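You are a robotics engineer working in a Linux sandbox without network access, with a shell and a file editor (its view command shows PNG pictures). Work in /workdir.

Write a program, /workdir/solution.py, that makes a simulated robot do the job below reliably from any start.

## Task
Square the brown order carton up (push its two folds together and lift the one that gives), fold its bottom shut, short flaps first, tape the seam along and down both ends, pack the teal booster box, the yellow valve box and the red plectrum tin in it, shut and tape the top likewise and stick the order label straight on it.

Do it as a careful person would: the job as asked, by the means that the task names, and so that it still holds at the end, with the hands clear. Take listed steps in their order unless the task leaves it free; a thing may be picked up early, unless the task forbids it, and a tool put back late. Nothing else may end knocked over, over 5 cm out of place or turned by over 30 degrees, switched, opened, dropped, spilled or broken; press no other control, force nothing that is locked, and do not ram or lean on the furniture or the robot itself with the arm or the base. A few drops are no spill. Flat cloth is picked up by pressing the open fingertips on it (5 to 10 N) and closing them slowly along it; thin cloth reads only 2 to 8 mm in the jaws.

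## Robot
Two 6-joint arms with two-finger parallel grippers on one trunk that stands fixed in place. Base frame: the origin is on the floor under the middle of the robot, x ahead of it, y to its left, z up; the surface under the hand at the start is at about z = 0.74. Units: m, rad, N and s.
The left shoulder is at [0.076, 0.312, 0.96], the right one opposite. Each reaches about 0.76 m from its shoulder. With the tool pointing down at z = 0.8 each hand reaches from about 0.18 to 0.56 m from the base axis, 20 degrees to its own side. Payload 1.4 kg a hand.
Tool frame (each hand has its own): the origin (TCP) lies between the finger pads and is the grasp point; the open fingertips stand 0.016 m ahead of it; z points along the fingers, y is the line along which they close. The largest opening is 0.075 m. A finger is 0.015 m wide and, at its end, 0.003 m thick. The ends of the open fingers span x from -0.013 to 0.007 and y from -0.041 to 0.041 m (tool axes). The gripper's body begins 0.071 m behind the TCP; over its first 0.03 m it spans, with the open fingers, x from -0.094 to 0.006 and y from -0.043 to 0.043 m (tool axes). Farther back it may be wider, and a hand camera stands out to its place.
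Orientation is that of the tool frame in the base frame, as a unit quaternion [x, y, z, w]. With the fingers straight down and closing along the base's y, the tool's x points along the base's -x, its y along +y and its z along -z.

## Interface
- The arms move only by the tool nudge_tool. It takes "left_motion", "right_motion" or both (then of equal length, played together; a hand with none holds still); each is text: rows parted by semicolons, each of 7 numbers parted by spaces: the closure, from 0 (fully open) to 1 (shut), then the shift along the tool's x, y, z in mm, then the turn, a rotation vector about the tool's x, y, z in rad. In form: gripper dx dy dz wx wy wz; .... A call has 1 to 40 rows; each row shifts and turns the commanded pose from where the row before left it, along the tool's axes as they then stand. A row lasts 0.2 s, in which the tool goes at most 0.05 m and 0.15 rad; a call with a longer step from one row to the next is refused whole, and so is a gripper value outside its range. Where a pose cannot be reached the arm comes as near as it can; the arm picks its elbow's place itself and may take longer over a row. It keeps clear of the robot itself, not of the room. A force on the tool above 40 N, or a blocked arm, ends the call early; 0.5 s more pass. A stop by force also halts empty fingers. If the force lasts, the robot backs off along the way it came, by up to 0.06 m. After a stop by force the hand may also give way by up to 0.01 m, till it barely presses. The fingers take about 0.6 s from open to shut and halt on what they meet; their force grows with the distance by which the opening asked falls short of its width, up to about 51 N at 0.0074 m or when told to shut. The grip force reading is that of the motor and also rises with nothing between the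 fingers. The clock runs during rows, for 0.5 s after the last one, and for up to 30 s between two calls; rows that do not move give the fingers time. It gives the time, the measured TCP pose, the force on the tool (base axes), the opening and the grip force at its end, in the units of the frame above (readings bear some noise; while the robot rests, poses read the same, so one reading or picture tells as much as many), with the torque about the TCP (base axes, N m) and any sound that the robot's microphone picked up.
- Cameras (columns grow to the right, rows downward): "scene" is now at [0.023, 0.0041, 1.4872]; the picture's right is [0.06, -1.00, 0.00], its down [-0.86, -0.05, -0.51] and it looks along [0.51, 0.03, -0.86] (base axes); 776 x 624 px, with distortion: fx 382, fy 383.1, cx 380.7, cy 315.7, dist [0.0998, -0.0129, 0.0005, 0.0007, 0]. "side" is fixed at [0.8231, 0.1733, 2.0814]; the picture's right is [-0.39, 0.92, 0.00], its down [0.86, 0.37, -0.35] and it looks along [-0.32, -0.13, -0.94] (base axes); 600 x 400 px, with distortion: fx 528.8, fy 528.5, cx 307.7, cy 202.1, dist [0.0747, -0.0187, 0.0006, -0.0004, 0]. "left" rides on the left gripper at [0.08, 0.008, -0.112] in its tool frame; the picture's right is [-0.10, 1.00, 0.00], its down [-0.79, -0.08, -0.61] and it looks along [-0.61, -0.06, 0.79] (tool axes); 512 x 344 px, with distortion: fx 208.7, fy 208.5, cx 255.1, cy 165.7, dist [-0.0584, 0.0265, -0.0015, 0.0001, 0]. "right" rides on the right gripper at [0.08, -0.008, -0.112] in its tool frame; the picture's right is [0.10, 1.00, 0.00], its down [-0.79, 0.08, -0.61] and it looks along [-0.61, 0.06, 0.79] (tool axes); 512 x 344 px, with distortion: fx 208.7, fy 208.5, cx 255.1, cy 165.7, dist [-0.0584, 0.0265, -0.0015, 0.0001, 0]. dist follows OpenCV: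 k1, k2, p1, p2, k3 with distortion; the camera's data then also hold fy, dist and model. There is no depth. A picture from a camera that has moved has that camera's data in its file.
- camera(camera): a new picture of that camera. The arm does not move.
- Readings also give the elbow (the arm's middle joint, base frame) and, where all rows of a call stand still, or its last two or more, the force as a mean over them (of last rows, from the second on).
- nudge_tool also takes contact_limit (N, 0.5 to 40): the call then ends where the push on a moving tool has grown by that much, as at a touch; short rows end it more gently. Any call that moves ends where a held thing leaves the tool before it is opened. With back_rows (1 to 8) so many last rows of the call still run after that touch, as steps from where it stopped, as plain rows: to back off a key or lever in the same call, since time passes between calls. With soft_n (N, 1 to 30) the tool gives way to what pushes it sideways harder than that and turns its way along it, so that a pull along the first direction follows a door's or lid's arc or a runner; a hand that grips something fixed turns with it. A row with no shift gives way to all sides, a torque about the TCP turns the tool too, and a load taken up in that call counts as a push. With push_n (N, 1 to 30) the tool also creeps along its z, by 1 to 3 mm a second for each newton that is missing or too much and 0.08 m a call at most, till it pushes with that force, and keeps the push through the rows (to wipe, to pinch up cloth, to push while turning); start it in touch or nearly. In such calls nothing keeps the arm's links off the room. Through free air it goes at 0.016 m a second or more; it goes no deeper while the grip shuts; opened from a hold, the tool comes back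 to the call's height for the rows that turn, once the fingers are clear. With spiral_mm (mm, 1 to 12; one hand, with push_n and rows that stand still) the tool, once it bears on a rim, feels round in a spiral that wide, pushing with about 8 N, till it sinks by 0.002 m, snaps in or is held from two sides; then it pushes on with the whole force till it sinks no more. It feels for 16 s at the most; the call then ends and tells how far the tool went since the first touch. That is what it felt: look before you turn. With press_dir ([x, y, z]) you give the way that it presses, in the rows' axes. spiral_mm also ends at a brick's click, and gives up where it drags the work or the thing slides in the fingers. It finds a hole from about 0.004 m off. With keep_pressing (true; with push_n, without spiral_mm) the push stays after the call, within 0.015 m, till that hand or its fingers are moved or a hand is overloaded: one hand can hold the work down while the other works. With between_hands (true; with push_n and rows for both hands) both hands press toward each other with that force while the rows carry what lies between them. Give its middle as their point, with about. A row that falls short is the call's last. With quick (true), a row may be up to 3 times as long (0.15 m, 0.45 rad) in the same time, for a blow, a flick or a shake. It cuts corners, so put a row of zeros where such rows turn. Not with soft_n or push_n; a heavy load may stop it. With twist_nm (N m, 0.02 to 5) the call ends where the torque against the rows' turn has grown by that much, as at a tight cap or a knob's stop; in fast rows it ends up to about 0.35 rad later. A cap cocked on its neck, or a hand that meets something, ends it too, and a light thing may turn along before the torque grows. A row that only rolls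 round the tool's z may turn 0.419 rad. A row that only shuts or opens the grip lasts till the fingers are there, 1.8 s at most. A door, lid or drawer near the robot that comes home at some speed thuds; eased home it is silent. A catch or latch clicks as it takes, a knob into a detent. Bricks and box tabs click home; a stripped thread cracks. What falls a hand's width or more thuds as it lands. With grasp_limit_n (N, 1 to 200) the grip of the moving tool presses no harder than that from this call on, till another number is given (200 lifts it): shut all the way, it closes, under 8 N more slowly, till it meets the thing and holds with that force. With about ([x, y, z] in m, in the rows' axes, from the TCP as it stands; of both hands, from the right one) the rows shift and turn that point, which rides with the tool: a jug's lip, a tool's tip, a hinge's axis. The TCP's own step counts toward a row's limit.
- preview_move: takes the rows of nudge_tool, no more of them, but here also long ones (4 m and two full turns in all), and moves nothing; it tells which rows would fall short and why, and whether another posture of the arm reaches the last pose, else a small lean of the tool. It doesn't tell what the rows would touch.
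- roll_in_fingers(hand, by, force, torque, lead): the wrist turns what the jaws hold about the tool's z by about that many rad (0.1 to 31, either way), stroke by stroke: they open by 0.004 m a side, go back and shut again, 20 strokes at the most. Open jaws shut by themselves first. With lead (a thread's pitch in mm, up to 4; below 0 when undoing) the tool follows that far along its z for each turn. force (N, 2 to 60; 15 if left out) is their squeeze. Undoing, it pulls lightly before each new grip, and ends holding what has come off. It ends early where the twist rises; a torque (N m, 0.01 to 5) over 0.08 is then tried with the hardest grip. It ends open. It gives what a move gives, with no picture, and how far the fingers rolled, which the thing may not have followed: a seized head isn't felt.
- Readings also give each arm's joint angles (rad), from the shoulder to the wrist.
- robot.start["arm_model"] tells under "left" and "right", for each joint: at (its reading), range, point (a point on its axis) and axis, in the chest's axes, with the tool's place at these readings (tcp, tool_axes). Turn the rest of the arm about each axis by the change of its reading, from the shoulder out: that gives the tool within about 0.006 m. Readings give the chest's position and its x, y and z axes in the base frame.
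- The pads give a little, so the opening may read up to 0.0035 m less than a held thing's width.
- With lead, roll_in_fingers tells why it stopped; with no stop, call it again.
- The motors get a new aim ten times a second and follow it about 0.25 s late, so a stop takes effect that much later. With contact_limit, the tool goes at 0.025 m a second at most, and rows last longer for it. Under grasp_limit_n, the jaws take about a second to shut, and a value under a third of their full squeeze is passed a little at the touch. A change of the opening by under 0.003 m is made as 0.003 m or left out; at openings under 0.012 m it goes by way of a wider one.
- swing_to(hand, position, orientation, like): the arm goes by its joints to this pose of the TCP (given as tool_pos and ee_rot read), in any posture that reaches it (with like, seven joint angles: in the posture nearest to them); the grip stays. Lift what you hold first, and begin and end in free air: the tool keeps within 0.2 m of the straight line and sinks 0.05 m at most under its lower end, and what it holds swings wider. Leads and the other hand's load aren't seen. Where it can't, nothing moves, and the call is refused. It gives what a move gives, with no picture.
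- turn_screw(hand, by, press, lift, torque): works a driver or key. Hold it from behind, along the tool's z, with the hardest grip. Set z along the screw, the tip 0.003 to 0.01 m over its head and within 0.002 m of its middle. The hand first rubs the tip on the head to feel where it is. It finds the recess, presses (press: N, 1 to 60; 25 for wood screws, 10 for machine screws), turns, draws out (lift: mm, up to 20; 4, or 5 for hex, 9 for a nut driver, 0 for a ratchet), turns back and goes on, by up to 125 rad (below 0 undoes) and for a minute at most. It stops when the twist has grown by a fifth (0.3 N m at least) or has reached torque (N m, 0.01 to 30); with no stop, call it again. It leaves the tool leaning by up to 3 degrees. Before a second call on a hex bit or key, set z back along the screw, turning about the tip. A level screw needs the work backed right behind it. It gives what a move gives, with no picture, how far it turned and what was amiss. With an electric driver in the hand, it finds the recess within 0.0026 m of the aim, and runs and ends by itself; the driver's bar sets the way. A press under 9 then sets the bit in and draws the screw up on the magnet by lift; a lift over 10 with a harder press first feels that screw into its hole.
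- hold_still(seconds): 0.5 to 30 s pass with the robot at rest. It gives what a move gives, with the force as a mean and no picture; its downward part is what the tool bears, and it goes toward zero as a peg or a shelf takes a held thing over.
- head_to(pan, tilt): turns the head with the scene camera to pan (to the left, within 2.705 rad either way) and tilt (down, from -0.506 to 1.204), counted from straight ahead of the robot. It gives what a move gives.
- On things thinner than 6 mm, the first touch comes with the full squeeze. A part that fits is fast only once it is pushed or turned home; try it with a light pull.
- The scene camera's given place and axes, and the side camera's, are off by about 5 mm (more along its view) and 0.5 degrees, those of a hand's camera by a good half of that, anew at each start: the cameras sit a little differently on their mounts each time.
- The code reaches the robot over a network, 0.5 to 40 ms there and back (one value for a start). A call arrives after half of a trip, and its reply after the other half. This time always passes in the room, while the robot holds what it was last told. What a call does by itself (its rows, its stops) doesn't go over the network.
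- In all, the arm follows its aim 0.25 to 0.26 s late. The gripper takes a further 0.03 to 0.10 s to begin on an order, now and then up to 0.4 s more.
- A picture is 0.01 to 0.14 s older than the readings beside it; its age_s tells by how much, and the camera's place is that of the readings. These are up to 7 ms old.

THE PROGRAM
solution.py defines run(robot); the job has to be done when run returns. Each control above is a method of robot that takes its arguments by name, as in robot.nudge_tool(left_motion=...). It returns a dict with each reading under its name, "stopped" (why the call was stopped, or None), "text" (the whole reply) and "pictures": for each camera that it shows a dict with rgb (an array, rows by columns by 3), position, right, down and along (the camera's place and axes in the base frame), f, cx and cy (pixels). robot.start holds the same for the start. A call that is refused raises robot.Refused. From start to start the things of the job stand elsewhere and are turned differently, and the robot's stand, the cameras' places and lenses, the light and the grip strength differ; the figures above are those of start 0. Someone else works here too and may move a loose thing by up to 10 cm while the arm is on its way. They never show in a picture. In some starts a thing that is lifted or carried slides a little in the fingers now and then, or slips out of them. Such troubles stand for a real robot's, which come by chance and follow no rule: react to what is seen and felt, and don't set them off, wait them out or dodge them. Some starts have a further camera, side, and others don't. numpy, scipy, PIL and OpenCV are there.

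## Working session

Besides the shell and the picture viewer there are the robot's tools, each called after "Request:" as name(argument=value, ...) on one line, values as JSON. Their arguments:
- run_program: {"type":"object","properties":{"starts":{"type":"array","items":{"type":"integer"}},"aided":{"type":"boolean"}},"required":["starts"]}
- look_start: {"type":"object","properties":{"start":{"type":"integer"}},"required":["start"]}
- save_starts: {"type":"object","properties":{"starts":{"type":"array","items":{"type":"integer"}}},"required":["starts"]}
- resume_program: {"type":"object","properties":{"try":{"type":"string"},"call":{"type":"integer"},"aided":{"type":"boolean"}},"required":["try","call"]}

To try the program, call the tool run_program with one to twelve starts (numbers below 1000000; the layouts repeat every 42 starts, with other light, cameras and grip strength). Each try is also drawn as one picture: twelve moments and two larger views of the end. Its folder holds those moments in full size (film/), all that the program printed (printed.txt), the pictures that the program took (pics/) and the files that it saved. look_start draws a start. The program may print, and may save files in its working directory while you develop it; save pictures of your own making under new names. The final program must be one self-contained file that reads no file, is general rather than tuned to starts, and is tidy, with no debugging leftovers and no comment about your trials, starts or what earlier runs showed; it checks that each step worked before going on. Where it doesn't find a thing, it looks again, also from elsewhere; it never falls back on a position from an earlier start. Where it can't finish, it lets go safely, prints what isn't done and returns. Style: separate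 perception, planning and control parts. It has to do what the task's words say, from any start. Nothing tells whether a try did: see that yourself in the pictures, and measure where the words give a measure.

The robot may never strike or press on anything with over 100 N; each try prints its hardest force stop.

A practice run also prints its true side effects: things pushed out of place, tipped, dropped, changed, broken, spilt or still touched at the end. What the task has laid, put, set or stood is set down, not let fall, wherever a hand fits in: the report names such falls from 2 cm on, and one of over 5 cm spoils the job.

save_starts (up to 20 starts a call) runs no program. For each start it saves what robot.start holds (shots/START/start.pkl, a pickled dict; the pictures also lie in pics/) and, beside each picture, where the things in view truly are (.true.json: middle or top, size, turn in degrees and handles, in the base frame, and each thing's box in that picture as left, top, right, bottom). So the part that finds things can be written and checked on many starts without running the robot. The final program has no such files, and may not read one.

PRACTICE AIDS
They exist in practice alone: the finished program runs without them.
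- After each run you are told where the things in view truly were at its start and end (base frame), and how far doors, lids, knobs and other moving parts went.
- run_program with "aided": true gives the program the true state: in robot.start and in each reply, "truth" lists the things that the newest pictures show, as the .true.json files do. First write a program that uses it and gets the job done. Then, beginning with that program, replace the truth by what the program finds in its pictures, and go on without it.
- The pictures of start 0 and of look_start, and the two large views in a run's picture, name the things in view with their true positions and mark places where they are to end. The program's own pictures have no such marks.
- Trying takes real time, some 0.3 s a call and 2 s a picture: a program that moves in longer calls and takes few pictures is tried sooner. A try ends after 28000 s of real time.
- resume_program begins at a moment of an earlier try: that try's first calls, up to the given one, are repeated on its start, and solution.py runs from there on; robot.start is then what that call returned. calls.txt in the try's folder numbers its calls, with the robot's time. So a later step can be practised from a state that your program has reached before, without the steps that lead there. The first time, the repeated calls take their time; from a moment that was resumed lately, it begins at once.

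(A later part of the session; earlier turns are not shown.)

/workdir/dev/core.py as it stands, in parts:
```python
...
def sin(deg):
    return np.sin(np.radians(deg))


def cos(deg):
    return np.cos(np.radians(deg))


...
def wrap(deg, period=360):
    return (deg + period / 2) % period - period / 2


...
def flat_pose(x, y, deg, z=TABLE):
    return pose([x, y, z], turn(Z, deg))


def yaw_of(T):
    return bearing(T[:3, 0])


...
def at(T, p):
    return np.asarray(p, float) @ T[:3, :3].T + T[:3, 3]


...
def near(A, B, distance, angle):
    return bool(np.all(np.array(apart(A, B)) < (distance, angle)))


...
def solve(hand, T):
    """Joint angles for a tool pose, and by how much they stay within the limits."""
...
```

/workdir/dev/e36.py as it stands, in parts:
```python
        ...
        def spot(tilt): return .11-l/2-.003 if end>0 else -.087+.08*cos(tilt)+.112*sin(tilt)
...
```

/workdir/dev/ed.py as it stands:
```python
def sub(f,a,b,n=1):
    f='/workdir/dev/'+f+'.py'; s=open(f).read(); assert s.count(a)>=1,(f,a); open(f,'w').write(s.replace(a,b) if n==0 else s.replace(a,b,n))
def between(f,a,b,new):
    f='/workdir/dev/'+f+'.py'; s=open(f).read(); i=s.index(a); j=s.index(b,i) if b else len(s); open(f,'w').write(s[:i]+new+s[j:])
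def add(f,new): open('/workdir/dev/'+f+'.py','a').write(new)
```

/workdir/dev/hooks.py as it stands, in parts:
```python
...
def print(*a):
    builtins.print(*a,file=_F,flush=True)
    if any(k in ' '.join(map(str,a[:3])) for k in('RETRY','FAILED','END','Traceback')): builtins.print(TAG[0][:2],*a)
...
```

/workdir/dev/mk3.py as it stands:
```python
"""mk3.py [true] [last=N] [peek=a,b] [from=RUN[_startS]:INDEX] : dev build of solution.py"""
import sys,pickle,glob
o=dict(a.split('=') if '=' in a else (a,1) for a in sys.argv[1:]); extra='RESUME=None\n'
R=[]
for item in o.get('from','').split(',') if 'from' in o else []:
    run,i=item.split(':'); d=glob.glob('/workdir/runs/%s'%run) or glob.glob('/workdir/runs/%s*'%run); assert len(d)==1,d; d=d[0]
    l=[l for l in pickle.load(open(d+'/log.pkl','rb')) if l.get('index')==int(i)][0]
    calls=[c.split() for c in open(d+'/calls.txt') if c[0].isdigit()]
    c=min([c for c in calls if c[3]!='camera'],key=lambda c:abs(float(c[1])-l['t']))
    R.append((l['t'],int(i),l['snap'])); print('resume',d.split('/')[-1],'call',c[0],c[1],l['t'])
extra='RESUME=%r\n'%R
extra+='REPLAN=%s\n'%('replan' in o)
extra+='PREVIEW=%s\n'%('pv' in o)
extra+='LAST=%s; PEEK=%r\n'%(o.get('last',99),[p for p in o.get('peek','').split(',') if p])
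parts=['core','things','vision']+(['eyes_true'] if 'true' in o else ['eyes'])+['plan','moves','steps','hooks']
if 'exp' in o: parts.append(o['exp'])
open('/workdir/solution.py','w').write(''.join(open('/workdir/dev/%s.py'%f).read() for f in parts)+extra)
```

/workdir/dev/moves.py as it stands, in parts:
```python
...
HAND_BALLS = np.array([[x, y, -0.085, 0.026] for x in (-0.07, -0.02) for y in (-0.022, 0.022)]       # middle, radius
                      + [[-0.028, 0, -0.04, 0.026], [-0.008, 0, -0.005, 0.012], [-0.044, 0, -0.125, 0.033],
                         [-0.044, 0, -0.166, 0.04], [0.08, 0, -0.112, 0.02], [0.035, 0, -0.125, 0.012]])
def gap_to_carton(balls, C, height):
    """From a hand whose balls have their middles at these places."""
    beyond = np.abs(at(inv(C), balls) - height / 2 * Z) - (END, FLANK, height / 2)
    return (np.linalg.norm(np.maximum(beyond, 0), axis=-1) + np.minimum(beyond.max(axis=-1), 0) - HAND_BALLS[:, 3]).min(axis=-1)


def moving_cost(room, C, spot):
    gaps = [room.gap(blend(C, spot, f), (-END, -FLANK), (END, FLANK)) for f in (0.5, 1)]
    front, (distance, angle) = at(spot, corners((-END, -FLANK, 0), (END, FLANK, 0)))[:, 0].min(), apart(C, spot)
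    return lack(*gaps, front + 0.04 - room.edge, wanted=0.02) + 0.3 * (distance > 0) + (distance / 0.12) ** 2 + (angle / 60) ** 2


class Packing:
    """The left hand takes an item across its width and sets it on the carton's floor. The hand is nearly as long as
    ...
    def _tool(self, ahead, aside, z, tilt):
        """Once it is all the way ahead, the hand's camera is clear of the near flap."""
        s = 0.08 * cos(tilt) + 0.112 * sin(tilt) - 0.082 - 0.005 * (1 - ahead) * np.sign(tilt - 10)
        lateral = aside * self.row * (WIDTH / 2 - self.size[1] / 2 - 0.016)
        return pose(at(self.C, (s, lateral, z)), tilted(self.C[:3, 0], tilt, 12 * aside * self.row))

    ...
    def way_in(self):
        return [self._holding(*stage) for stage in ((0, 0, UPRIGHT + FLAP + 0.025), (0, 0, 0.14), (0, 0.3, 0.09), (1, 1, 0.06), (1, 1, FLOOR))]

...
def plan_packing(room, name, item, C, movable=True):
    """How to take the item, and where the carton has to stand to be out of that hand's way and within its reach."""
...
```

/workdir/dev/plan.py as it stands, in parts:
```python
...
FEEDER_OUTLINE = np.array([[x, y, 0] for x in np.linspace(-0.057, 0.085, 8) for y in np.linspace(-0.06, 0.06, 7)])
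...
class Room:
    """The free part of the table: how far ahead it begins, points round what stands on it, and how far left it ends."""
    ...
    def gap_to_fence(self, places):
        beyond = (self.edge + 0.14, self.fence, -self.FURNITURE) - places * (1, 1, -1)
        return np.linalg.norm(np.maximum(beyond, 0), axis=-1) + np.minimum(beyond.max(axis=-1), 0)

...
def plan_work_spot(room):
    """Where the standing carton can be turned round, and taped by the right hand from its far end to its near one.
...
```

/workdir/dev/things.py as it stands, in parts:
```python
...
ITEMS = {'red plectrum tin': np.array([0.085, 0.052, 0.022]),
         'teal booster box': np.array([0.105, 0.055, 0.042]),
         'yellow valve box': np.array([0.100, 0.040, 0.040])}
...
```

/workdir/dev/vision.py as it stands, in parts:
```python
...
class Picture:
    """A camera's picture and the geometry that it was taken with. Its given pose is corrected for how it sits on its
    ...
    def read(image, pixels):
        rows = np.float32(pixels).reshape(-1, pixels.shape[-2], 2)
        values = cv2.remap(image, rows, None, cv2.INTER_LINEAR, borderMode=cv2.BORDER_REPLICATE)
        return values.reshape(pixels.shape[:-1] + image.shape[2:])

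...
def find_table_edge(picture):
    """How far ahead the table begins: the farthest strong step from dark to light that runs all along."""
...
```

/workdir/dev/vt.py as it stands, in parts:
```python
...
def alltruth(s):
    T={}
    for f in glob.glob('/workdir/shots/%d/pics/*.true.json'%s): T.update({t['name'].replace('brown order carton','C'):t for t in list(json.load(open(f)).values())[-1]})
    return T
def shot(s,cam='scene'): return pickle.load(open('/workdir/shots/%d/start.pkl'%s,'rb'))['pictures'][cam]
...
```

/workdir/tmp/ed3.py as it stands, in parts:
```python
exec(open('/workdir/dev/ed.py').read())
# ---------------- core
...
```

```bash
cd /workdir; exec 2>&1; python3 - <<'E'
exec(open('/workdir/dev/ed.py').read())
sub('moves',"s = 0.08 * cos(tilt) + 0.112 * sin(tilt) - 0.082 - 0.005","s = min(0.04, 0.08 * cos(tilt) + 0.112 * sin(tilt) - 0.083) - 0.005")
E
cat tmp/p5.py; cat > tmp/p6.py <<'E'
exec(open('/workdir/dev/vt.py').read()+''.join(open('/workdir/dev/%s.py'%f).read() for f in('plan','moves')))
OUT=[]
def say(*a): OUT.append(a)
def roomof(s):
    P=Picture(shot(s)); T=alltruth(s); edge=find_table_edge(P); pts=[]
    items={k:flat_pose(*T[k]['centre'][:2],T[k]['yaw'],T[k]['centre'][2]) for k in ITEMS}
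    y=items['yellow valve box']; pts=at(y,[[a,b,0] for a in np.linspace(-.07,.07,8) for b in np.linspace(-.135,.135,14)])
    l=T.get('order label'); 
    if l: pts=np.vstack([pts,at(flat_pose(*l['centre'][:2],wrap(l['yaw']-90,180)),FEEDER_OUTLINE)])
    return Room(edge,pts[:,:2],max(i[1,3] for i in items.values())+.065),items
if __name__=='__main__':
  for s in map(int,sys.argv[1:]):
    room,items=roomof(s); spot=plan_work_spot(room); C=flat_pose(*(spot[:2,3]-.03*spot[:2,0]),yaw_of(spot)); o=[]; t=time.time()
    for n in Packing.PLACES:
        p=plan_packing(room,n,items[n],C); b=at(p.pick,HAND_BALLS[:,:3]); moved=not near(C,p.C,.012,5); C=p.C
        o.append('%s%3d %4d %3d t%2d %2d %3d %3d c%4.1f g%3d f%3d m%3d'%('*'if moved else ' ',*(C[:2,3]*1000),yaw_of(C),p.tilt,*p.manner,OUT[-1][-1],gap_to_carton(b,C,.18)*1000,(room.gap_to_fence(b)-HAND_BALLS[:,3]).min()*1000,100*min(solve('left',T)[1] for T in p.way_in()+[p.pick])))
    print('%2d'%s,' |'.join(o),'%.0fs'%(time.time()-t))
E
python3 tmp/p6.py 0 1 3 4 8 9 10 11 15 16 17 18 20 24 27 28 31 41
```

```text
exec(open('/workdir/dev/vt.py').read())
exec(open('/workdir/dev/plan.py').read()+open('/workdir/dev/moves.py').read())
def rect(t):
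    C=flat_pose(*t['centre'][:2],t['yaw']); a,b=t['size'][0]/2,t['size'][1]/2
    return at(C,np.array([[x,y,0] for x in np.linspace(-a,a,12) for y in np.linspace(-b,b,12)]))
def roomof(s):
    T=alltruth(s); P=Picture(shot(s))
    e=find_table_edge(P); c=find_clutter(P,e); c=c[(c[:,0]>.55)&(c[:,1]>.05)]
    l=T['order label']; Lb=flat_pose(*l['centre'][:2],l['yaw']+90,LABEL_LEVEL)
    g=T.get('red tape gun'); G=flat_pose(*g['handles'][0][:2],g['yaw']) if g else flat_pose(.4,-.42,0)
    return Room(e,np.vstack([c,np.zeros((0,2))])).plus(rect(T.get('order tray') or dict(T['yellow valve box'],size=[.15,.27]))).plus(at(Lb,FEEDER_OUTLINE)),G,Lb,T
if __name__=='__main__':
  for s in range(42):
    try: room,G,Lb,T=roomof(s)
    except KeyError as x: print(s,x); continue
    t0=time.time(); R=room.plus(at(G,GUN_OUTLINE)); C=plan_work_spot(R); x=C[0,3]
    print(s,C[:2,3],'%.0f'%yaw_of(C),'sweep %.3f nose %.3f edge %.3f'%(R.gap(C)-SWEEP,R.gap(C,(END,-.03),(END+.06,.03)),x-END-R.edge),'box %.3f'%R.gap(C,(-END,-FLANK),(END,FLANK)),'m %.2f'%solve('right',Lane(C,BOTTOM_UP).gun(-.15,.04,3).T)[1],'%.1f'%(time.time()-t0))
 0  399   25 -30 t 0 -1  -9   0 c 0.6 g 76 f  9 m  5 | 399   25 -30 t 0 -1   0   0 c 0.0 g 28 f 10 m  5 |*380  -10 -19 t25  1  21   0 c 0.6 g 26 f 39 m 10 2s
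 1  405  -32 -36 t 2 -1   3   9 c 1.0 g 40 f 41 m  5 |*380  -40 -40 t 0 -1   0   0 c 0.4 g 26 f 33 m  5 |*380  -80 -29 t25  1  24   0 c 0.4 g 26 f 24 m  6 4s
 3  378   44 -28 t 0  1   0   0 c 0.0 g 40 f187 m  6 | 378   44 -28 t 0  1   0   0 c 0.0 g124 f114 m  7 | 378   44 -28 t25  1  24   0 c 0.0 g205 f 10 m 62 1s
 4 *380  -50 -29 t 0 -1   0  15 c 1.9 g 33 f 26 m  5 |*360  -70 -19 t 0 -1   0   0 c 0.4 g 25 f 24 m  5 |*360 -110  -9 t25  1  24   0 c 0.4 g 31 f 26 m  6 3s
 8  405   -7 -35 t 0  1  -9   0 c 0.6 g 96 f  9 m  5 | 405   -7 -35 t 0  1  -3   0 c 0.1 g130 f  7 m  5 | 405   -7 -35 t25 -1  24   0 c 0.1 g172 f 31 m 16 1s
 9  405   -3 -34 t 0  1  -6   0 c 0.5 g 77 f  5 m  5 | 405   -3 -34 t 0  1   0   0 c 0.0 g 86 f 30 m  5 | 405   -3 -34 t25 -1  24   0 c 0.0 g 87 f 77 m 23 2s
10 *380  -60   0 t 4 -1  -3  18 c 8.2 g  9 f -1 m  5 |*380  -90   0 t 4 -1   0   0 c 4.2 g 11 f  5 m  5 |*420  -90   0 t25 -1  24   0 c 0.4 g108 f 19 m  5 5s
11 *420    0 -40 t 0  1   0   0 c 0.3 g 32 f  9 m  6 |*420    0  -9 t 0  1  -3   0 c 0.4 g 22 f  7 m  5 |*420    0 -19 t25 -1  24   0 c 0.1 g 20 f 31 m 20 2s
15  405   -3 -34 t 0  1   0   0 c 0.1 g 21 f 10 m  5 | 405   -3 -34 t 0  1   0   0 c 0.0 g 27 f 16 m  5 | 405   -3 -34 t25 -1  24   0 c 0.0 g 46 f 55 m 28 1s
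16  420   -3 -34 t 0 -1   0  12 c 1.3 g114 f 28 m  5 | 420   -3 -34 t 0 -1   0   0 c 0.1 g 81 f 24 m  5 | 420   -3 -34 t25  1  24   0 c 0.2 g 35 f 27 m 20 3s
17  399   20 -31 t 0  1   0   0 c 0.0 g 86 f 62 m  5 | 399   20 -31 t 0  1  -3   0 c 0.1 g 27 f 13 m  7 | 399   20 -31 t25 -1  24   0 c 0.0 g 26 f 40 m 41 2s
18  405  -27 -36 t 0 -1  -3  18 c 2.2 g 98 f  3 m  5 | 405  -27 -36 t 0 -1   0   0 c 0.0 g 52 f 16 m  5 | 405  -27 -36 t25 -1  18  21 c 3.3 g 34 f  0 m 15 3s
20  405   -3 -34 t 0  1  -9   0 c 0.6 g 50 f  9 m  5 | 405   -3 -34 t 0  1   0   0 c 0.0 g 66 f 10 m  5 | 405   -3 -34 t25 -1  24   0 c 0.0 g 93 f 45 m 28 2s
24  405  -22 -36 t 0  1   0   0 c 0.0 g 63 f 12 m  6 |*400  -30 -29 t 0  1   0   0 c 0.3 g 31 f 52 m  5 |*400  -50 -19 t25 -1  24   0 c 0.4 g 25 f108 m  6 2s
27 *400  -20 -29 t 0  1  -6   0 c 0.7 g 31 f  6 m  5 | 400  -20 -29 t 0  1   0   0 c 0.0 g 34 f 37 m  5 |*400  -20 -40 t25 -1  24   0 c 0.0 g 24 f 87 m 22 2s
28  389    6 -33 t 0  1   0   0 c 0.0 g 53 f182 m  5 | 389    6 -33 t 0  1   0   0 c 0.0 g136 f 99 m  5 | 389    6 -33 t25  1  24   0 c 0.0 g190 f 16 m 40 1s
31 *440    9 -40 t 0  1   0   0 c 0.3 g 62 f 25 m  5 |*440    9 -29 t 0  1  -3   0 c 0.1 g 88 f  9 m  5 | 440    9 -29 t25 -1  24  -3 c 0.3 g116 f 34 m 15 1s
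41 *480   59 -50 t 0 -1   0   0 c 0.8 g 53 f 52 m  5 | 480   59 -50 t 4  1   9   0 c 0.6 g 92 f 34 m  6 | 480   59 -50 t25 -1   9 -15 c 3.3 g161 f 11 m  8 3s
```

```bash
cd /workdir; sed -i 's/+ 0.3 \* (distance > 0)/+ 0.6 * (distance > 0)/' dev/moves.py; cat > dev/lint.py <<'E'
import ast,builtins,symtable,sys,re
src=open('/workdir/solution.py').read(); top=symtable.symtable(src,'s','exec'); names={s.get_name() for s in top.get_symbols() if s.is_assigned() or s.is_imported() or s.is_namespace()}|set(dir(builtins))
used=set()
def walk(t):
    for s in t.get_symbols():
        if s.is_global() and s.is_referenced():
            used.add(s.get_name())
            if s.get_name() not in names: print('undefined',s.get_name(),'in',t.get_name())
    for c in t.get_children(): walk(c)
walk(top)
tree=ast.parse(src); attrs={n.attr for n in ast.walk(tree) if isinstance(n,ast.Attribute) and isinstance(n.ctx,ast.Load)}
defined={n.name for n in ast.walk(tree) if isinstance(n,ast.FunctionDef)}|{n.attr for n in ast.walk(tree) if isinstance(n,ast.Attribute) and isinstance(n.ctx,ast.Store)}|{t.id for c in ast.walk(tree) if isinstance(c,ast.ClassDef) for a in c.body if isinstance(a,ast.Assign) for x in a.targets for t in ast.walk(x) if isinstance(t,ast.Name)}
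own={n.attr for n in ast.walk(tree) if isinstance(n,ast.Attribute) and ast.unparse(n.value).split('.')[-1] in('self','arms','eyes','plan','lane','room','picture')}
print('unknown attrs',own-defined)
print('unused',[n for n in names-set(dir(builtins))-used if n!='run'],[n.name for c in ast.walk(tree) if isinstance(c,ast.ClassDef) for n in c.body if isinstance(n,ast.FunctionDef) and n.name not in attrs and n.name[:2]!='__'])
E
python3 dev/mk3.py peek=tap,label,squar,stand,fold,pack,turn && python3 dev/lint.py
```

```text
undefined experiment in run
unknown attrs set()
unused ['PREVIEW'] []
```

Request:
run_program(starts=[0,1,2,3,4,7,10,11,17,20,31,41], aided=true)

```text
start 0: the program crashed; ended at 1127 s after 1039 calls; force stops 0; side effects: none; picture: runs/082_start0/film.png
truly, at the start (base frame, m): brown order carton middle [0.438, -0.044, 0.742], turned -98.0 degrees; teal booster box middle [0.525, 0.277, 0.765], turned 96.0 degrees; brown order carton inside top [0.394, -0.038, 0.818], turned -98.0 degrees; yellow valve box middle [0.443, 0.269, 0.764], turned 96.0 degrees; red plectrum tin middle [0.361, 0.261, 0.755], turned 96.0 degrees; order label middle [0.623, -0.19, 0.815], turned -95.0 degrees; brown order carton front bottom flap middle [0.35, -0.032, 0.742], turned to 0.0 degrees (shut 90.0, open 0.0); brown order carton left bottom flap middle [0.359, 0.002, 0.748], turned to 0.0 degrees (shut 90.0, open 0.0); brown order carton back bottom flap middle [0.33, -0.181, 0.751], turned to 0.0 degrees (shut 90.0, open 0.0); kitchen scale tare button middle [0.494, 0.545, 0.899], slid to -0.0 (shut 0.0, open 0.002); brown order carton left wall middle [0.443, -0.009, 0.748], turned to 2.0 degrees (shut 90.0, open 0.0);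 brown order carton back wall middle [0.418, -0.192, 0.751], turned to 178.0 degrees (shut 90.0, open 0.0); brown order carton left top flap middle [0.527, -0.02, 0.748], turned to 0.0 degrees (shut 90.0, open 0.0); brown order carton front top flap middle [0.526, -0.056, 0.742], turned to 0.0 degrees (shut 90.0, open 0.0); brown order carton back top flap middle [0.507, -0.204, 0.751], turned to 0.0 degrees (shut 90.0, open 0.0); kitchen scale middle [0.58, 0.6, 0.889], turned -90.0 degrees
truly, at the end (base frame, m): brown order carton middle [0.417, -0.039, 0.792], turned 160.0 degrees; teal booster box middle [0.433, 0.077, 0.767], turned 163.0 degrees; brown order carton inside top [0.444, 0.033, 0.748], turned 160.0 degrees; yellow valve box middle [0.384, 0.007, 0.767], turned 160.0 degrees; red plectrum tin middle [0.481, -0.017, 0.758], turned -18.0 degrees; order label middle [0.432, 0.007, 0.846], turned -110.0 degrees; kitchen scale tare button middle [0.494, 0.545, 0.899], slid to -0.0 (shut 0.0, open 0.002); cress seedling middle [0.2, -0.72, 0.913], turned 80.0 degrees; red tape gun middle [0.455, -0.387, 0.769], turned -1.0 degrees; order tray middle [0.452, 0.271, 0.746], turned 96.0 degrees; kitchen scale middle [0.58, 0.6, 0.889], turned -90.0 degrees; heated propagator warmth selector middle [0.4, -0.821, 0.894], turned to 0.0 degrees (shut 0.0, open 150.0); brown order carton right top flap middle [0.373, 0.06, 0.839], turned to 89.9 degrees (shut 90.0, open 0.0); brown order carton right wall middle [0.337, 0.073, 0.792], turned to 88.3 degrees (shut 90.0, open 0.0)
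truly, parts that move: brown order carton front bottom flap turns from 90 (shut) to 0 (open) degrees: 0 at the start, -1.5 to 90.5 on the way, 90 at the end; brown order carton left bottom flap turns from 90 (shut) to 0 (open) degrees: 0 at the start, 0 to 160.7 on the way, 89.7 at the end; brown order carton back bottom flap turns from 90 (shut) to 0 (open) degrees: 0 at the start, -13.8 to 90.4 on the way, 90 at the end; kitchen scale tare button slides from 0 (shut) to 2 (open) mm: -0 at the start, -0 to -0 on the way, -0 at the end; brown order carton left wall turns from 90 (shut) to 0 (open) degrees: 2 at the start, 2 to 135 on the way, 88.3 at the end; brown order carton back wall turns from 90 (shut) to 0 (open) degrees: 178 at the start, 45 to 178 on the way, 91.7 at the end; brown order carton left top flap turns from 90 (shut) to 0 (open) degrees: 0 at the start, 0 to 151.3 on the way, 90.6 at the end; brown order carton front top flap turns from 90 (shut) to 0 (open) degrees: 0 at the start, -2.5 to 90.4 on the way, 90.2 at the end
14 END 1123.8 real 2302
Traceback (most recent call last):
  File "solution.py", line 2314, in run
    finally: pickle.dump(LOG,open('log.pkl','wb'))
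             ~~~~~~~~~~~^^^^^^^^^^^^^^^^^^^^^^^^^^
_pickle.PicklingError: Can't pickle <class '<run_path>.Shape'>: import of module '<run_path>' failed

start 1: the program crashed; ended at 864 s after 669 calls; force stops 0; side effects: none; picture: runs/082_start1/film.png
truly, at the start (base frame, m): brown order carton middle [0.419, -0.077, 0.742], turned -69.0 degrees; teal booster box middle [0.578, 0.142, 0.765], turned 70.0 degrees; brown order carton inside top [0.377, -0.093, 0.818], turned -69.0 degrees; yellow valve box middle [0.5, 0.171, 0.764], turned 70.0 degrees; red plectrum tin middle [0.423, 0.2, 0.755], turned 70.0 degrees; order label middle [0.694, -0.252, 0.815], turned -67.0 degrees; brown order carton back bottom flap middle [0.39, -0.249, 0.751], turned to 0.0 degrees (shut 90.0, open 0.0); brown order carton front bottom flap middle [0.336, -0.109, 0.742], turned to 0.0 degrees (shut 90.0, open 0.0); brown order carton left bottom flap middle [0.327, -0.075, 0.748], turned to 0.0 degrees (shut 90.0, open 0.0); brown order carton right bottom flap middle [0.407, -0.28, 0.744], turned to -0.0 degrees (shut 90.0, open 0.0); brown order carton back wall middle [0.473, -0.217, 0.751], turned to 178.0 degrees (shut 90.0, open 0.0); brown order carton left wall middle [0.406, -0.044, 0.748], turned to 2.0 degrees (shut 90.0, open 0.0); brown order carton right wall middle [0.486, -0.25, 0.744], turned to 2.0 degrees (shut 90.0, open 0.0); kitchen scale tare button middle [0.544, 0.495, 0.899], slid to -0.0 (shut 0.0, open 0.002); brown order carton back top flap middle [0.556, -0.184, 0.751], turned to 0.0 degrees (shut 90.0, open 0.0); brown order carton front top flap middle [0.502, -0.045, 0.742], turned to 0.0 degrees (shut 90.0,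 open 0.0)
truly, at the end (base frame, m): brown order carton middle [0.311, -0.068, 0.854], turned 66.0 degrees; teal booster box middle [0.578, 0.142, 0.765], turned 70.0 degrees; brown order carton inside top [0.301, 0.02, 0.85], turned 66.0 degrees; yellow valve box middle [0.5, 0.171, 0.764], turned 70.0 degrees; red plectrum tin middle [0.423, 0.2, 0.755], turned 70.0 degrees; order label middle [0.694, -0.252, 0.815], turned -67.0 degrees; kitchen scale tare button middle [0.544, 0.495, 0.899], slid to -0.0 (shut 0.0, open 0.002); cress seedling middle [0.25, -0.77, 0.913], turned 80.0 degrees; red tape gun middle [0.528, -0.437, 0.769], turned 40.0 degrees; brown order carton front top flap middle [0.392, -0.103, 0.854], turned to 0.5 degrees (shut 90.0, open 0.0); brown order carton back bottom flap middle [0.311, 0.058, 0.855], turned to 90.3 degrees (shut 90.0, open 0.0); brown order carton back wall middle [0.372, 0.073, 0.853], turned to 92.5 degrees (shut 90.0, open 0.0); brown order carton right bottom flap middle [0.302, 0.025, 0.927], turned to 92.6 degrees (shut 90.0, open 0.0); kitchen scale middle [0.63, 0.55, 0.889], turned -90.0 degrees
truly, parts that move: brown order carton back bottom flap turns from 90 (shut) to 0 (open) degrees: 0 at the start, -16.7 to 90.4 on the way, 90.3 at the end; brown order carton front bottom flap turns from 90 (shut) to 0 (open) degrees: 0 at the start, -1.5 to 90.4 on the way, 90.2 at the end; brown order carton left bottom flap turns from 90 (shut) to 0 (open) degrees: 0 at the start, 0 to 151.1 on the way, 90 at the end; brown order carton right bottom flap turns from 90 (shut) to 0 (open) degrees: -0 at the start, -0 to 157.3 on the way, 92.6 at the end; brown order carton back wall turns from 90 (shut) to 0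 (open) degrees: 178 at the start, 45 to 178 on the way, 92.5 at the end; brown order carton left wall turns from 90 (shut) to 0 (open) degrees: 2 at the start, 2 to 135 on the way, 87.5 at the end; brown order carton right wall turns from 90 (shut) to 0 (open) degrees: 2 at the start, 2 to 135 on the way, 87.5 at the end; kitchen scale tare button slides from 0 (shut) to 2 (open) mm: -0 at the start, -0 to -0 on the way, -0 at the end
1:    RETRY 150.6 the fingertip slipped over the fold
5:    RETRY 499.0 the carton was moved
6:    RETRY 696.4 the carton did not swing round
6:    > carton FAILED the carton is not to be seen []
6:    RETRY 700.9 the carton is not to be seen
6:    > carton FAILED the carton is not to be seen []
6:    RETRY 740.2 the carton is not to be seen
6:    > carton FAILED the carton is not to be seen []
6:    RETRY 785.1 the carton is not to be seen
6:    > carton FAILED the carton is not to be seen []
6:    RETRY 823.7 the carton is not to be seen
6: FAILED 6:turning the carton over the carton is not to be seen
Traceback (most recent call last):
  File "solution.py", line 2314, in run
    finally: pickle.dump(LOG,open('log.pkl','wb'))
             ~~~~~~~~~~~^^^^^^^^^^^^^^^^^^^^^^^^^^
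_pickle.PicklingError: Can't pickle <class '<run_path>.Shape'>: import of module '<run_path>' failed

start 2: the program ran to its end; ended at 585 s after 394 calls; force stops 0; side effects: none; picture: runs/082_start2/film.png
truly, at the start (base frame, m): brown order carton middle [0.429, 0.063, 0.742], turned -86.0 degrees; teal booster box middle [0.451, 0.294, 0.765], turned 81.0 degrees; brown order carton inside top [0.384, 0.06, 0.818], turned -86.0 degrees; yellow valve box middle [0.369, 0.307, 0.764], turned 81.0 degrees; red plectrum tin middle [0.288, 0.32, 0.755], turned 81.0 degrees; order label middle [0.622, -0.152, 0.815], turned -88.0 degrees; order tray middle [0.37, 0.307, 0.746], turned 81.0 degrees; brown order carton back bottom flap middle [0.35, -0.092, 0.751], turned to 0.0 degrees (shut 90.0, open 0.0); brown order carton front bottom flap middle [0.34, 0.057, 0.742], turned to 0.0 degrees (shut 90.0, open 0.0); brown order carton back wall middle [0.439, -0.086, 0.751], turned to 178.0 degrees (shut 90.0, open 0.0); brown order carton left bottom flap middle [0.342, 0.093, 0.748], turned to 0.0 degrees (shut 90.0, open 0.0); brown order carton left wall middle [0.427, 0.098, 0.748], turned to 2.0 degrees (shut 90.0, open 0.0); brown order carton left top flap middle [0.511, 0.104, 0.748], turned to 0.0 degrees (shut 90.0, open 0.0); brown order carton back top flap middle [0.528, -0.08, 0.751], turned to 0.0 degrees (shut 90.0, open 0.0); brown order carton front top flap middle [0.518, 0.069, 0.742], turned to 0.0 degrees (shut 90.0, open 0.0); red tape gun middle [0.446, -0.3, 0.769], turned 0.0 degrees
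truly, at the end (base frame, m): brown order carton middle [0.299, -0.187, 0.888], turned -59.0 degrees; teal booster box middle [0.451, 0.294, 0.765], turned 81.0 degrees; brown order carton inside top [0.36, -0.138, 0.93], turned -59.0 degrees; yellow valve box middle [0.369, 0.307, 0.764], turned 81.0 degrees; red plectrum tin middle [0.288, 0.32, 0.755], turned 81.0 degrees; order label middle [0.622, -0.152, 0.815], turned -88.0 degrees; cress seedling middle [0.2, -0.62, 0.913], turned 80.0 degrees; brown order carton right bottom flap middle [0.415, -0.228, 0.997], turned to -1.0 degrees (shut 90.0, open 0.0); brown order carton front bottom flap middle [0.29, -0.169, 0.974], turned to 0.5 degrees (shut 90.0, open 0.0); brown order carton right wall middle [0.424, -0.245, 0.914], turned to 86.0 degrees (shut 90.0, open 0.0); brown order carton right top flap middle [0.433, -0.262, 0.831], turned to 0.8 degrees (shut 90.0, open 0.0); brown order carton front top flap middle [0.308, -0.206, 0.801], turned to -1.1 degrees (shut 90.0, open 0.0); order tray middle [0.37, 0.307, 0.746], turned 81.0 degrees; heated propagator warmth selector middle [0.4, -0.721, 0.894], turned to 0.0 degrees (shut 0.0, open 150.0); kitchen scale tare button middle [0.494, 0.645, 0.899], slid to -0.0 (shut 0.0, open 0.002); moisture meter middle [-0.131, -0.618, 0.873], turned 170.0 degrees
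truly, parts that move: brown order carton back bottom flap turns from 90 (shut) to 0 (open) degrees: 0 at the start, -16 to 0 on the way, -6.4 at the end; brown order carton front bottom flap turns from 90 (shut) to 0 (open) degrees: 0 at the start, -9 to 0.5 on the way, 0.5 at the end; brown order carton back wall turns from 90 (shut) to 0 (open) degrees: 178 at the start, 45 to 178 on the way, 105.6 at the end; brown order carton left bottom flap turns from 90 (shut) to 0 (open) degrees: 0 at the start, 0 to 12.2 on the way, 1.4 at the end; brown order carton left wall turns from 90 (shut) to 0 (open) degrees: 2 at the start, 2 to 135 on the way, 74.4 at the end; brown order carton left top flap turns from 90 (shut) to 0 (open) degrees: 0 at the start, 0 to 2.9 on the way, 1.1 at the end; brown order carton back top flap turns from 90 (shut) to 0 (open) degrees: 0 at the start, -0.1 to 3.7 on the way, 0.3 at the end; brown order carton front top flap turns from 90 (shut) to 0 (open) degrees: 0 at the start, -3.4 to 1 on the way, -1.1 at the end
1:    RETRY 143.0 the fingertip slipped over the fold
1:    RETRY 189.2 the fingertip slipped over the fold
1:    RETRY 239.1 the fingertip slipped over the fold
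3:    > carton FAILED the carton is not to be seen []
3:    RETRY 403.8 the carton is not to be seen
3:    > carton FAILED the carton is not to be seen []
3:    RETRY 441.4 the carton is not to be seen
3:    > carton FAILED the carton is not to be seen []
3:    RETRY 480.3 the carton is not to be seen
3:    > carton FAILED the carton is not to be seen []
3:    RETRY 515.3 the carton is not to be seen
3:    > carton FAILED the carton is not to be seen []
3:    RETRY 551.0 the carton is not to be seen
3: FAILED 3:folding the short flaps of the bottom the carton is not to be seen

start 3: the program ran to its end; ended at 561 s after 344 calls; force stops 0; side effects: none; picture: runs/082_start3/film.png
truly, at the start (base frame, m): brown order carton middle [0.385, 0.058, 0.742], turned -97.0 degrees; teal booster box middle [0.318, 0.26, 0.765], turned -21.0 degrees; brown order carton inside top [0.34, 0.063, 0.818], turned -97.0 degrees; yellow valve box middle [0.348, 0.337, 0.764], turned -21.0 degrees; red plectrum tin middle [0.378, 0.413, 0.755], turned -21.0 degrees; order label middle [0.618, -0.114, 0.815], turned -111.0 degrees; brown order carton back bottom flap middle [0.279, -0.081, 0.751], turned to 0.0 degrees (shut 90.0, open 0.0); brown order carton back wall middle [0.367, -0.091, 0.751], turned to 178.0 degrees (shut 90.0, open 0.0); brown order carton front bottom flap middle [0.296, 0.068, 0.742], turned to 0.0 degrees (shut 90.0, open 0.0); brown order carton left bottom flap middle [0.304, 0.102, 0.748], turned to 0.0 degrees (shut 90.0, open 0.0); brown order carton left wall middle [0.389, 0.093, 0.748], turned to 2.0 degrees (shut 90.0, open 0.0); order tray middle [0.348, 0.336, 0.746], turned -21.0 degrees; brown order carton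 back top flap middle [0.456, -0.101, 0.751], turned to 0.0 degrees (shut 90.0, open 0.0); brown order carton front top flap middle [0.473, 0.048, 0.742], turned to 0.0 degrees (shut 90.0, open 0.0); brown order carton left top flap middle [0.473, 0.083, 0.748], turned to 0.0 degrees (shut 90.0, open 0.0); red tape gun middle [0.446, -0.3, 0.769], turned 0.0 degrees
truly, at the end (base frame, m): brown order carton middle [0.308, -0.026, 0.866], turned -35.0 degrees; teal booster box middle [0.339, 0.286, 0.765], turned -18.0 degrees; brown order carton inside top [0.352, 0.037, 0.911], turned -35.0 degrees; yellow valve box middle [0.365, 0.365, 0.764], turned -18.0 degrees; red plectrum tin middle [0.391, 0.443, 0.755], turned -18.0 degrees; order label middle [0.618, -0.114, 0.815], turned -111.0 degrees; cress seedling middle [0.2, -0.62, 0.913], turned 80.0 degrees; order tray middle [0.365, 0.364, 0.746], turned -18.0 degrees; kitchen scale tare button middle [0.494, 0.645, 0.899], slid to -0.0 (shut 0.0, open 0.002); moisture meter middle [-0.131, -0.618, 0.873], turned 170.0 degrees; red tape gun middle [0.446, -0.3, 0.769], turned 0.0 degrees; heated propagator lamp switch middle [0.48, -0.714, 0.885], turned to -0.0 degrees (shut 0.0, open 48.0); brown order carton left bottom flap middle [0.292, 0.055, 0.951], turned to 1.4 degrees (shut 90.0, open 0.0); brown order carton left wall middle [0.292, 0.056, 0.866], turned to 46.8 degrees (shut 90.0, open 0.0); brown order carton front bottom flap middle [0.309, -0.026, 0.955], turned to 0.1 degrees (shut 90.0, open 0.0); heated propagator middle [0.32, -0.86, 1.069], turned 180.0 degrees
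truly, parts that move: brown order carton back bottom flap turns from 90 (shut) to 0 (open) degrees: 0 at the start, -18.1 to 0 on the way, -8.9 at the end; brown order carton back wall turns from 90 (shut) to 0 (open) degrees: 178 at the start, 45 to 178 on the way, 133.2 at the end; brown order carton front bottom flap turns from 90 (shut) to 0 (open) degrees: 0 at the start, -8.5 to 6 on the way, 0.1 at the end; brown order carton left bottom flap turns from 90 (shut) to 0 (open) degrees: 0 at the start, -0.2 to 10.5 on the way, 1.4 at the end; brown order carton left wall turns from 90 (shut) to 0 (open) degrees: 2 at the start, 2 to 135 on the way, 46.8 at the end; brown order carton back top flap turns from 90 (shut) to 0 (open) degrees: 0 at the start, -0.2 to 7.9 on the way, 0.9 at the end; brown order carton front top flap turns from 90 (shut) to 0 (open) degrees: 0 at the start, -7.5 to 2.8 on the way, 0.7 at the end; brown order carton left top flap turns from 90 (shut) to 0 (open) degrees: 0 at the start, 0 to 3.2 on the way, 0.1 at the end
3:    RETRY 238.6 stopped in row 8 (left hand): the held thing left the tool; the commanded pose is now the measured one
3:    > carton FAILED the carton is not to be seen []
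3:    RETRY 248.7 the carton is not to be seen
3:    RETRY 331.9 the hand missed the flap
3:    RETRY 376.3 the carton was moved
3:    RETRY 550.0 the carton was moved
3: FAILED 3:folding the short flaps of the bottom the carton was moved

start 4: the program crashed; ended at 1223 s after 1084 calls; force stops 0; side effects: none; picture: runs/082_start4/film.png
truly, at the start (base frame, m): brown order carton middle [0.437, -0.125, 0.742], turned -111.0 degrees; teal booster box middle [0.583, 0.112, 0.765], turned 76.0 degrees; brown order carton inside top [0.395, -0.109, 0.818], turned -111.0 degrees; yellow valve box middle [0.503, 0.132, 0.764], turned 76.0 degrees; red plectrum tin middle [0.424, 0.153, 0.755], turned 76.0 degrees; order label middle [0.681, -0.318, 0.815], turned -55.0 degrees; brown order carton back bottom flap middle [0.299, -0.233, 0.751], turned to 0.0 degrees (shut 90.0, open 0.0); brown order carton front bottom flap middle [0.354, -0.093, 0.742], turned to 0.0 degrees (shut 90.0, open 0.0); brown order carton left bottom flap middle [0.37, -0.062, 0.748], turned to 0.0 degrees (shut 90.0, open 0.0); brown order carton back wall middle [0.382, -0.265, 0.751], turned to 178.0 degrees (shut 90.0, open 0.0); brown order carton left wall middle [0.449, -0.093, 0.748], turned to 2.0 degrees (shut 90.0, open 0.0); kitchen scale tare button middle [0.544, 0.445, 0.899], slid to -0.0 (shut 0.0, open 0.002); brown order carton back top flap middle [0.465, -0.297, 0.751], turned to 0.0 degrees (shut 90.0, open 0.0); brown order carton front top flap middle [0.519, -0.157, 0.742], turned to 0.0 degrees (shut 90.0, open 0.0); brown order carton left top flap middle [0.529, -0.123, 0.748], turned to 0.0 degrees (shut 90.0, open 0.0); kitchen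 scale middle [0.63, 0.5, 0.889], turned -90.0 degrees
truly, at the end (base frame, m): brown order carton middle [0.391, -0.147, 0.792], turned 146.0 degrees; teal booster box middle [0.434, -0.04, 0.767], turned 150.0 degrees; brown order carton inside top [0.434, -0.083, 0.748], turned 146.0 degrees; yellow valve box middle [0.364, -0.09, 0.767], turned 149.0 degrees; red plectrum tin middle [0.46, -0.143, 0.758], turned -35.0 degrees; order label middle [0.414, -0.107, 0.846], turned -127.0 degrees; kitchen scale tare button middle [0.544, 0.445, 0.899], slid to -0.0 (shut 0.0, open 0.002); red tape gun middle [0.5, -0.493, 0.769], turned 1.0 degrees; cress seedling middle [0.25, -0.82, 0.913], turned 80.0 degrees; brown order carton front top flap middle [0.412, -0.115, 0.843], turned to 90.2 degrees (shut 90.0, open 0.0); kitchen scale middle [0.63, 0.5, 0.889], turned -90.0 degrees
truly, parts that move: brown order carton back bottom flap turns from 90 (shut) to 0 (open) degrees: 0 at the start, -28.5 to 90.4 on the way, 90 at the end; brown order carton front bottom flap turns from 90 (shut) to 0 (open) degrees: 0 at the start, -1.7 to 90.4 on the way, 90 at the end; brown order carton left bottom flap turns from 90 (shut) to 0 (open) degrees: 0 at the start, 0 to 155.6 on the way, 89.7 at the end; brown order carton back wall turns from 90 (shut) to 0 (open) degrees: 178 at the start, 45 to 178 on the way, 91.8 at the end; brown order carton left wall turns from 90 (shut) to 0 (open) degrees: 2 at the start, 2 to 135 on the way, 88.2 at the end; kitchen scale tare button slides from 0 (shut) to 2 (open) mm: -0 at the start, -0 to -0 on the way, -0 at the end; brown order carton back top flap turns from 90 (shut) to 0 (open) degrees: 0 at the start, -1.7 to 90.3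 on the way, 90.1 at the end; brown order carton front top flap turns from 90 (shut) to 0 (open) degrees: 0 at the start, -1.1 to 90.4 on the way, 90.2 at the end
14    RETRY 1142.7 the hand missed the label
14 END 1221.0 real 2451
Traceback (most recent call last):
  File "solution.py", line 2314, in run
    finally: pickle.dump(LOG,open('log.pkl','wb'))
             ~~~~~~~~~~~^^^^^^^^^^^^^^^^^^^^^^^^^^
_pickle.PicklingError: Can't pickle <class '<run_path>.Shape'>: import of module '<run_path>' failed

start 7: the program ran to its end; ended at 678 s after 415 calls; force stops 0; side effects: none; picture: runs/082_start7/film.png
truly, at the start (base frame, m): brown order carton middle [0.36, 0.031, 0.742], turned -100.0 degrees; teal booster box middle [0.353, 0.25, 0.765], turned -90.0 degrees; brown order carton inside top [0.316, 0.038, 0.818], turned -100.0 degrees; yellow valve box middle [0.436, 0.25, 0.764], turned -90.0 degrees; red plectrum tin middle [0.518, 0.25, 0.755], turned -90.0 degrees; order label middle [0.625, -0.191, 0.815], turned -72.0 degrees; brown order carton back bottom flap middle [0.248, -0.102, 0.751], turned to 0.0 degrees (shut 90.0, open 0.0); brown order carton back wall middle [0.335, -0.117, 0.751], turned to 178.0 degrees (shut 90.0, open 0.0); brown order carton front bottom flap middle [0.273, 0.046, 0.742], turned to 0.0 degrees (shut 90.0, open 0.0); brown order carton left bottom flap middle [0.282, 0.079, 0.748], turned to 0.0 degrees (shut 90.0, open 0.0); brown order carton left wall middle [0.366, 0.065, 0.748], turned to 2.0 degrees (shut 90.0, open 0.0); brown order carton back top flap middle [0.423, -0.132, 0.751], turned to 0.0 degrees (shut 90.0, open 0.0); brown order carton front top flap middle [0.448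, 0.016, 0.742], turned to 0.0 degrees (shut 90.0, open 0.0); order tray middle [0.435, 0.25, 0.746], turned -90.0 degrees; brown order carton left top flap middle [0.45, 0.051, 0.748], turned to 0.0 degrees (shut 90.0, open 0.0); kitchen scale tare button middle [0.494, 0.545, 0.899], slid to -0.0 (shut 0.0, open 0.002)
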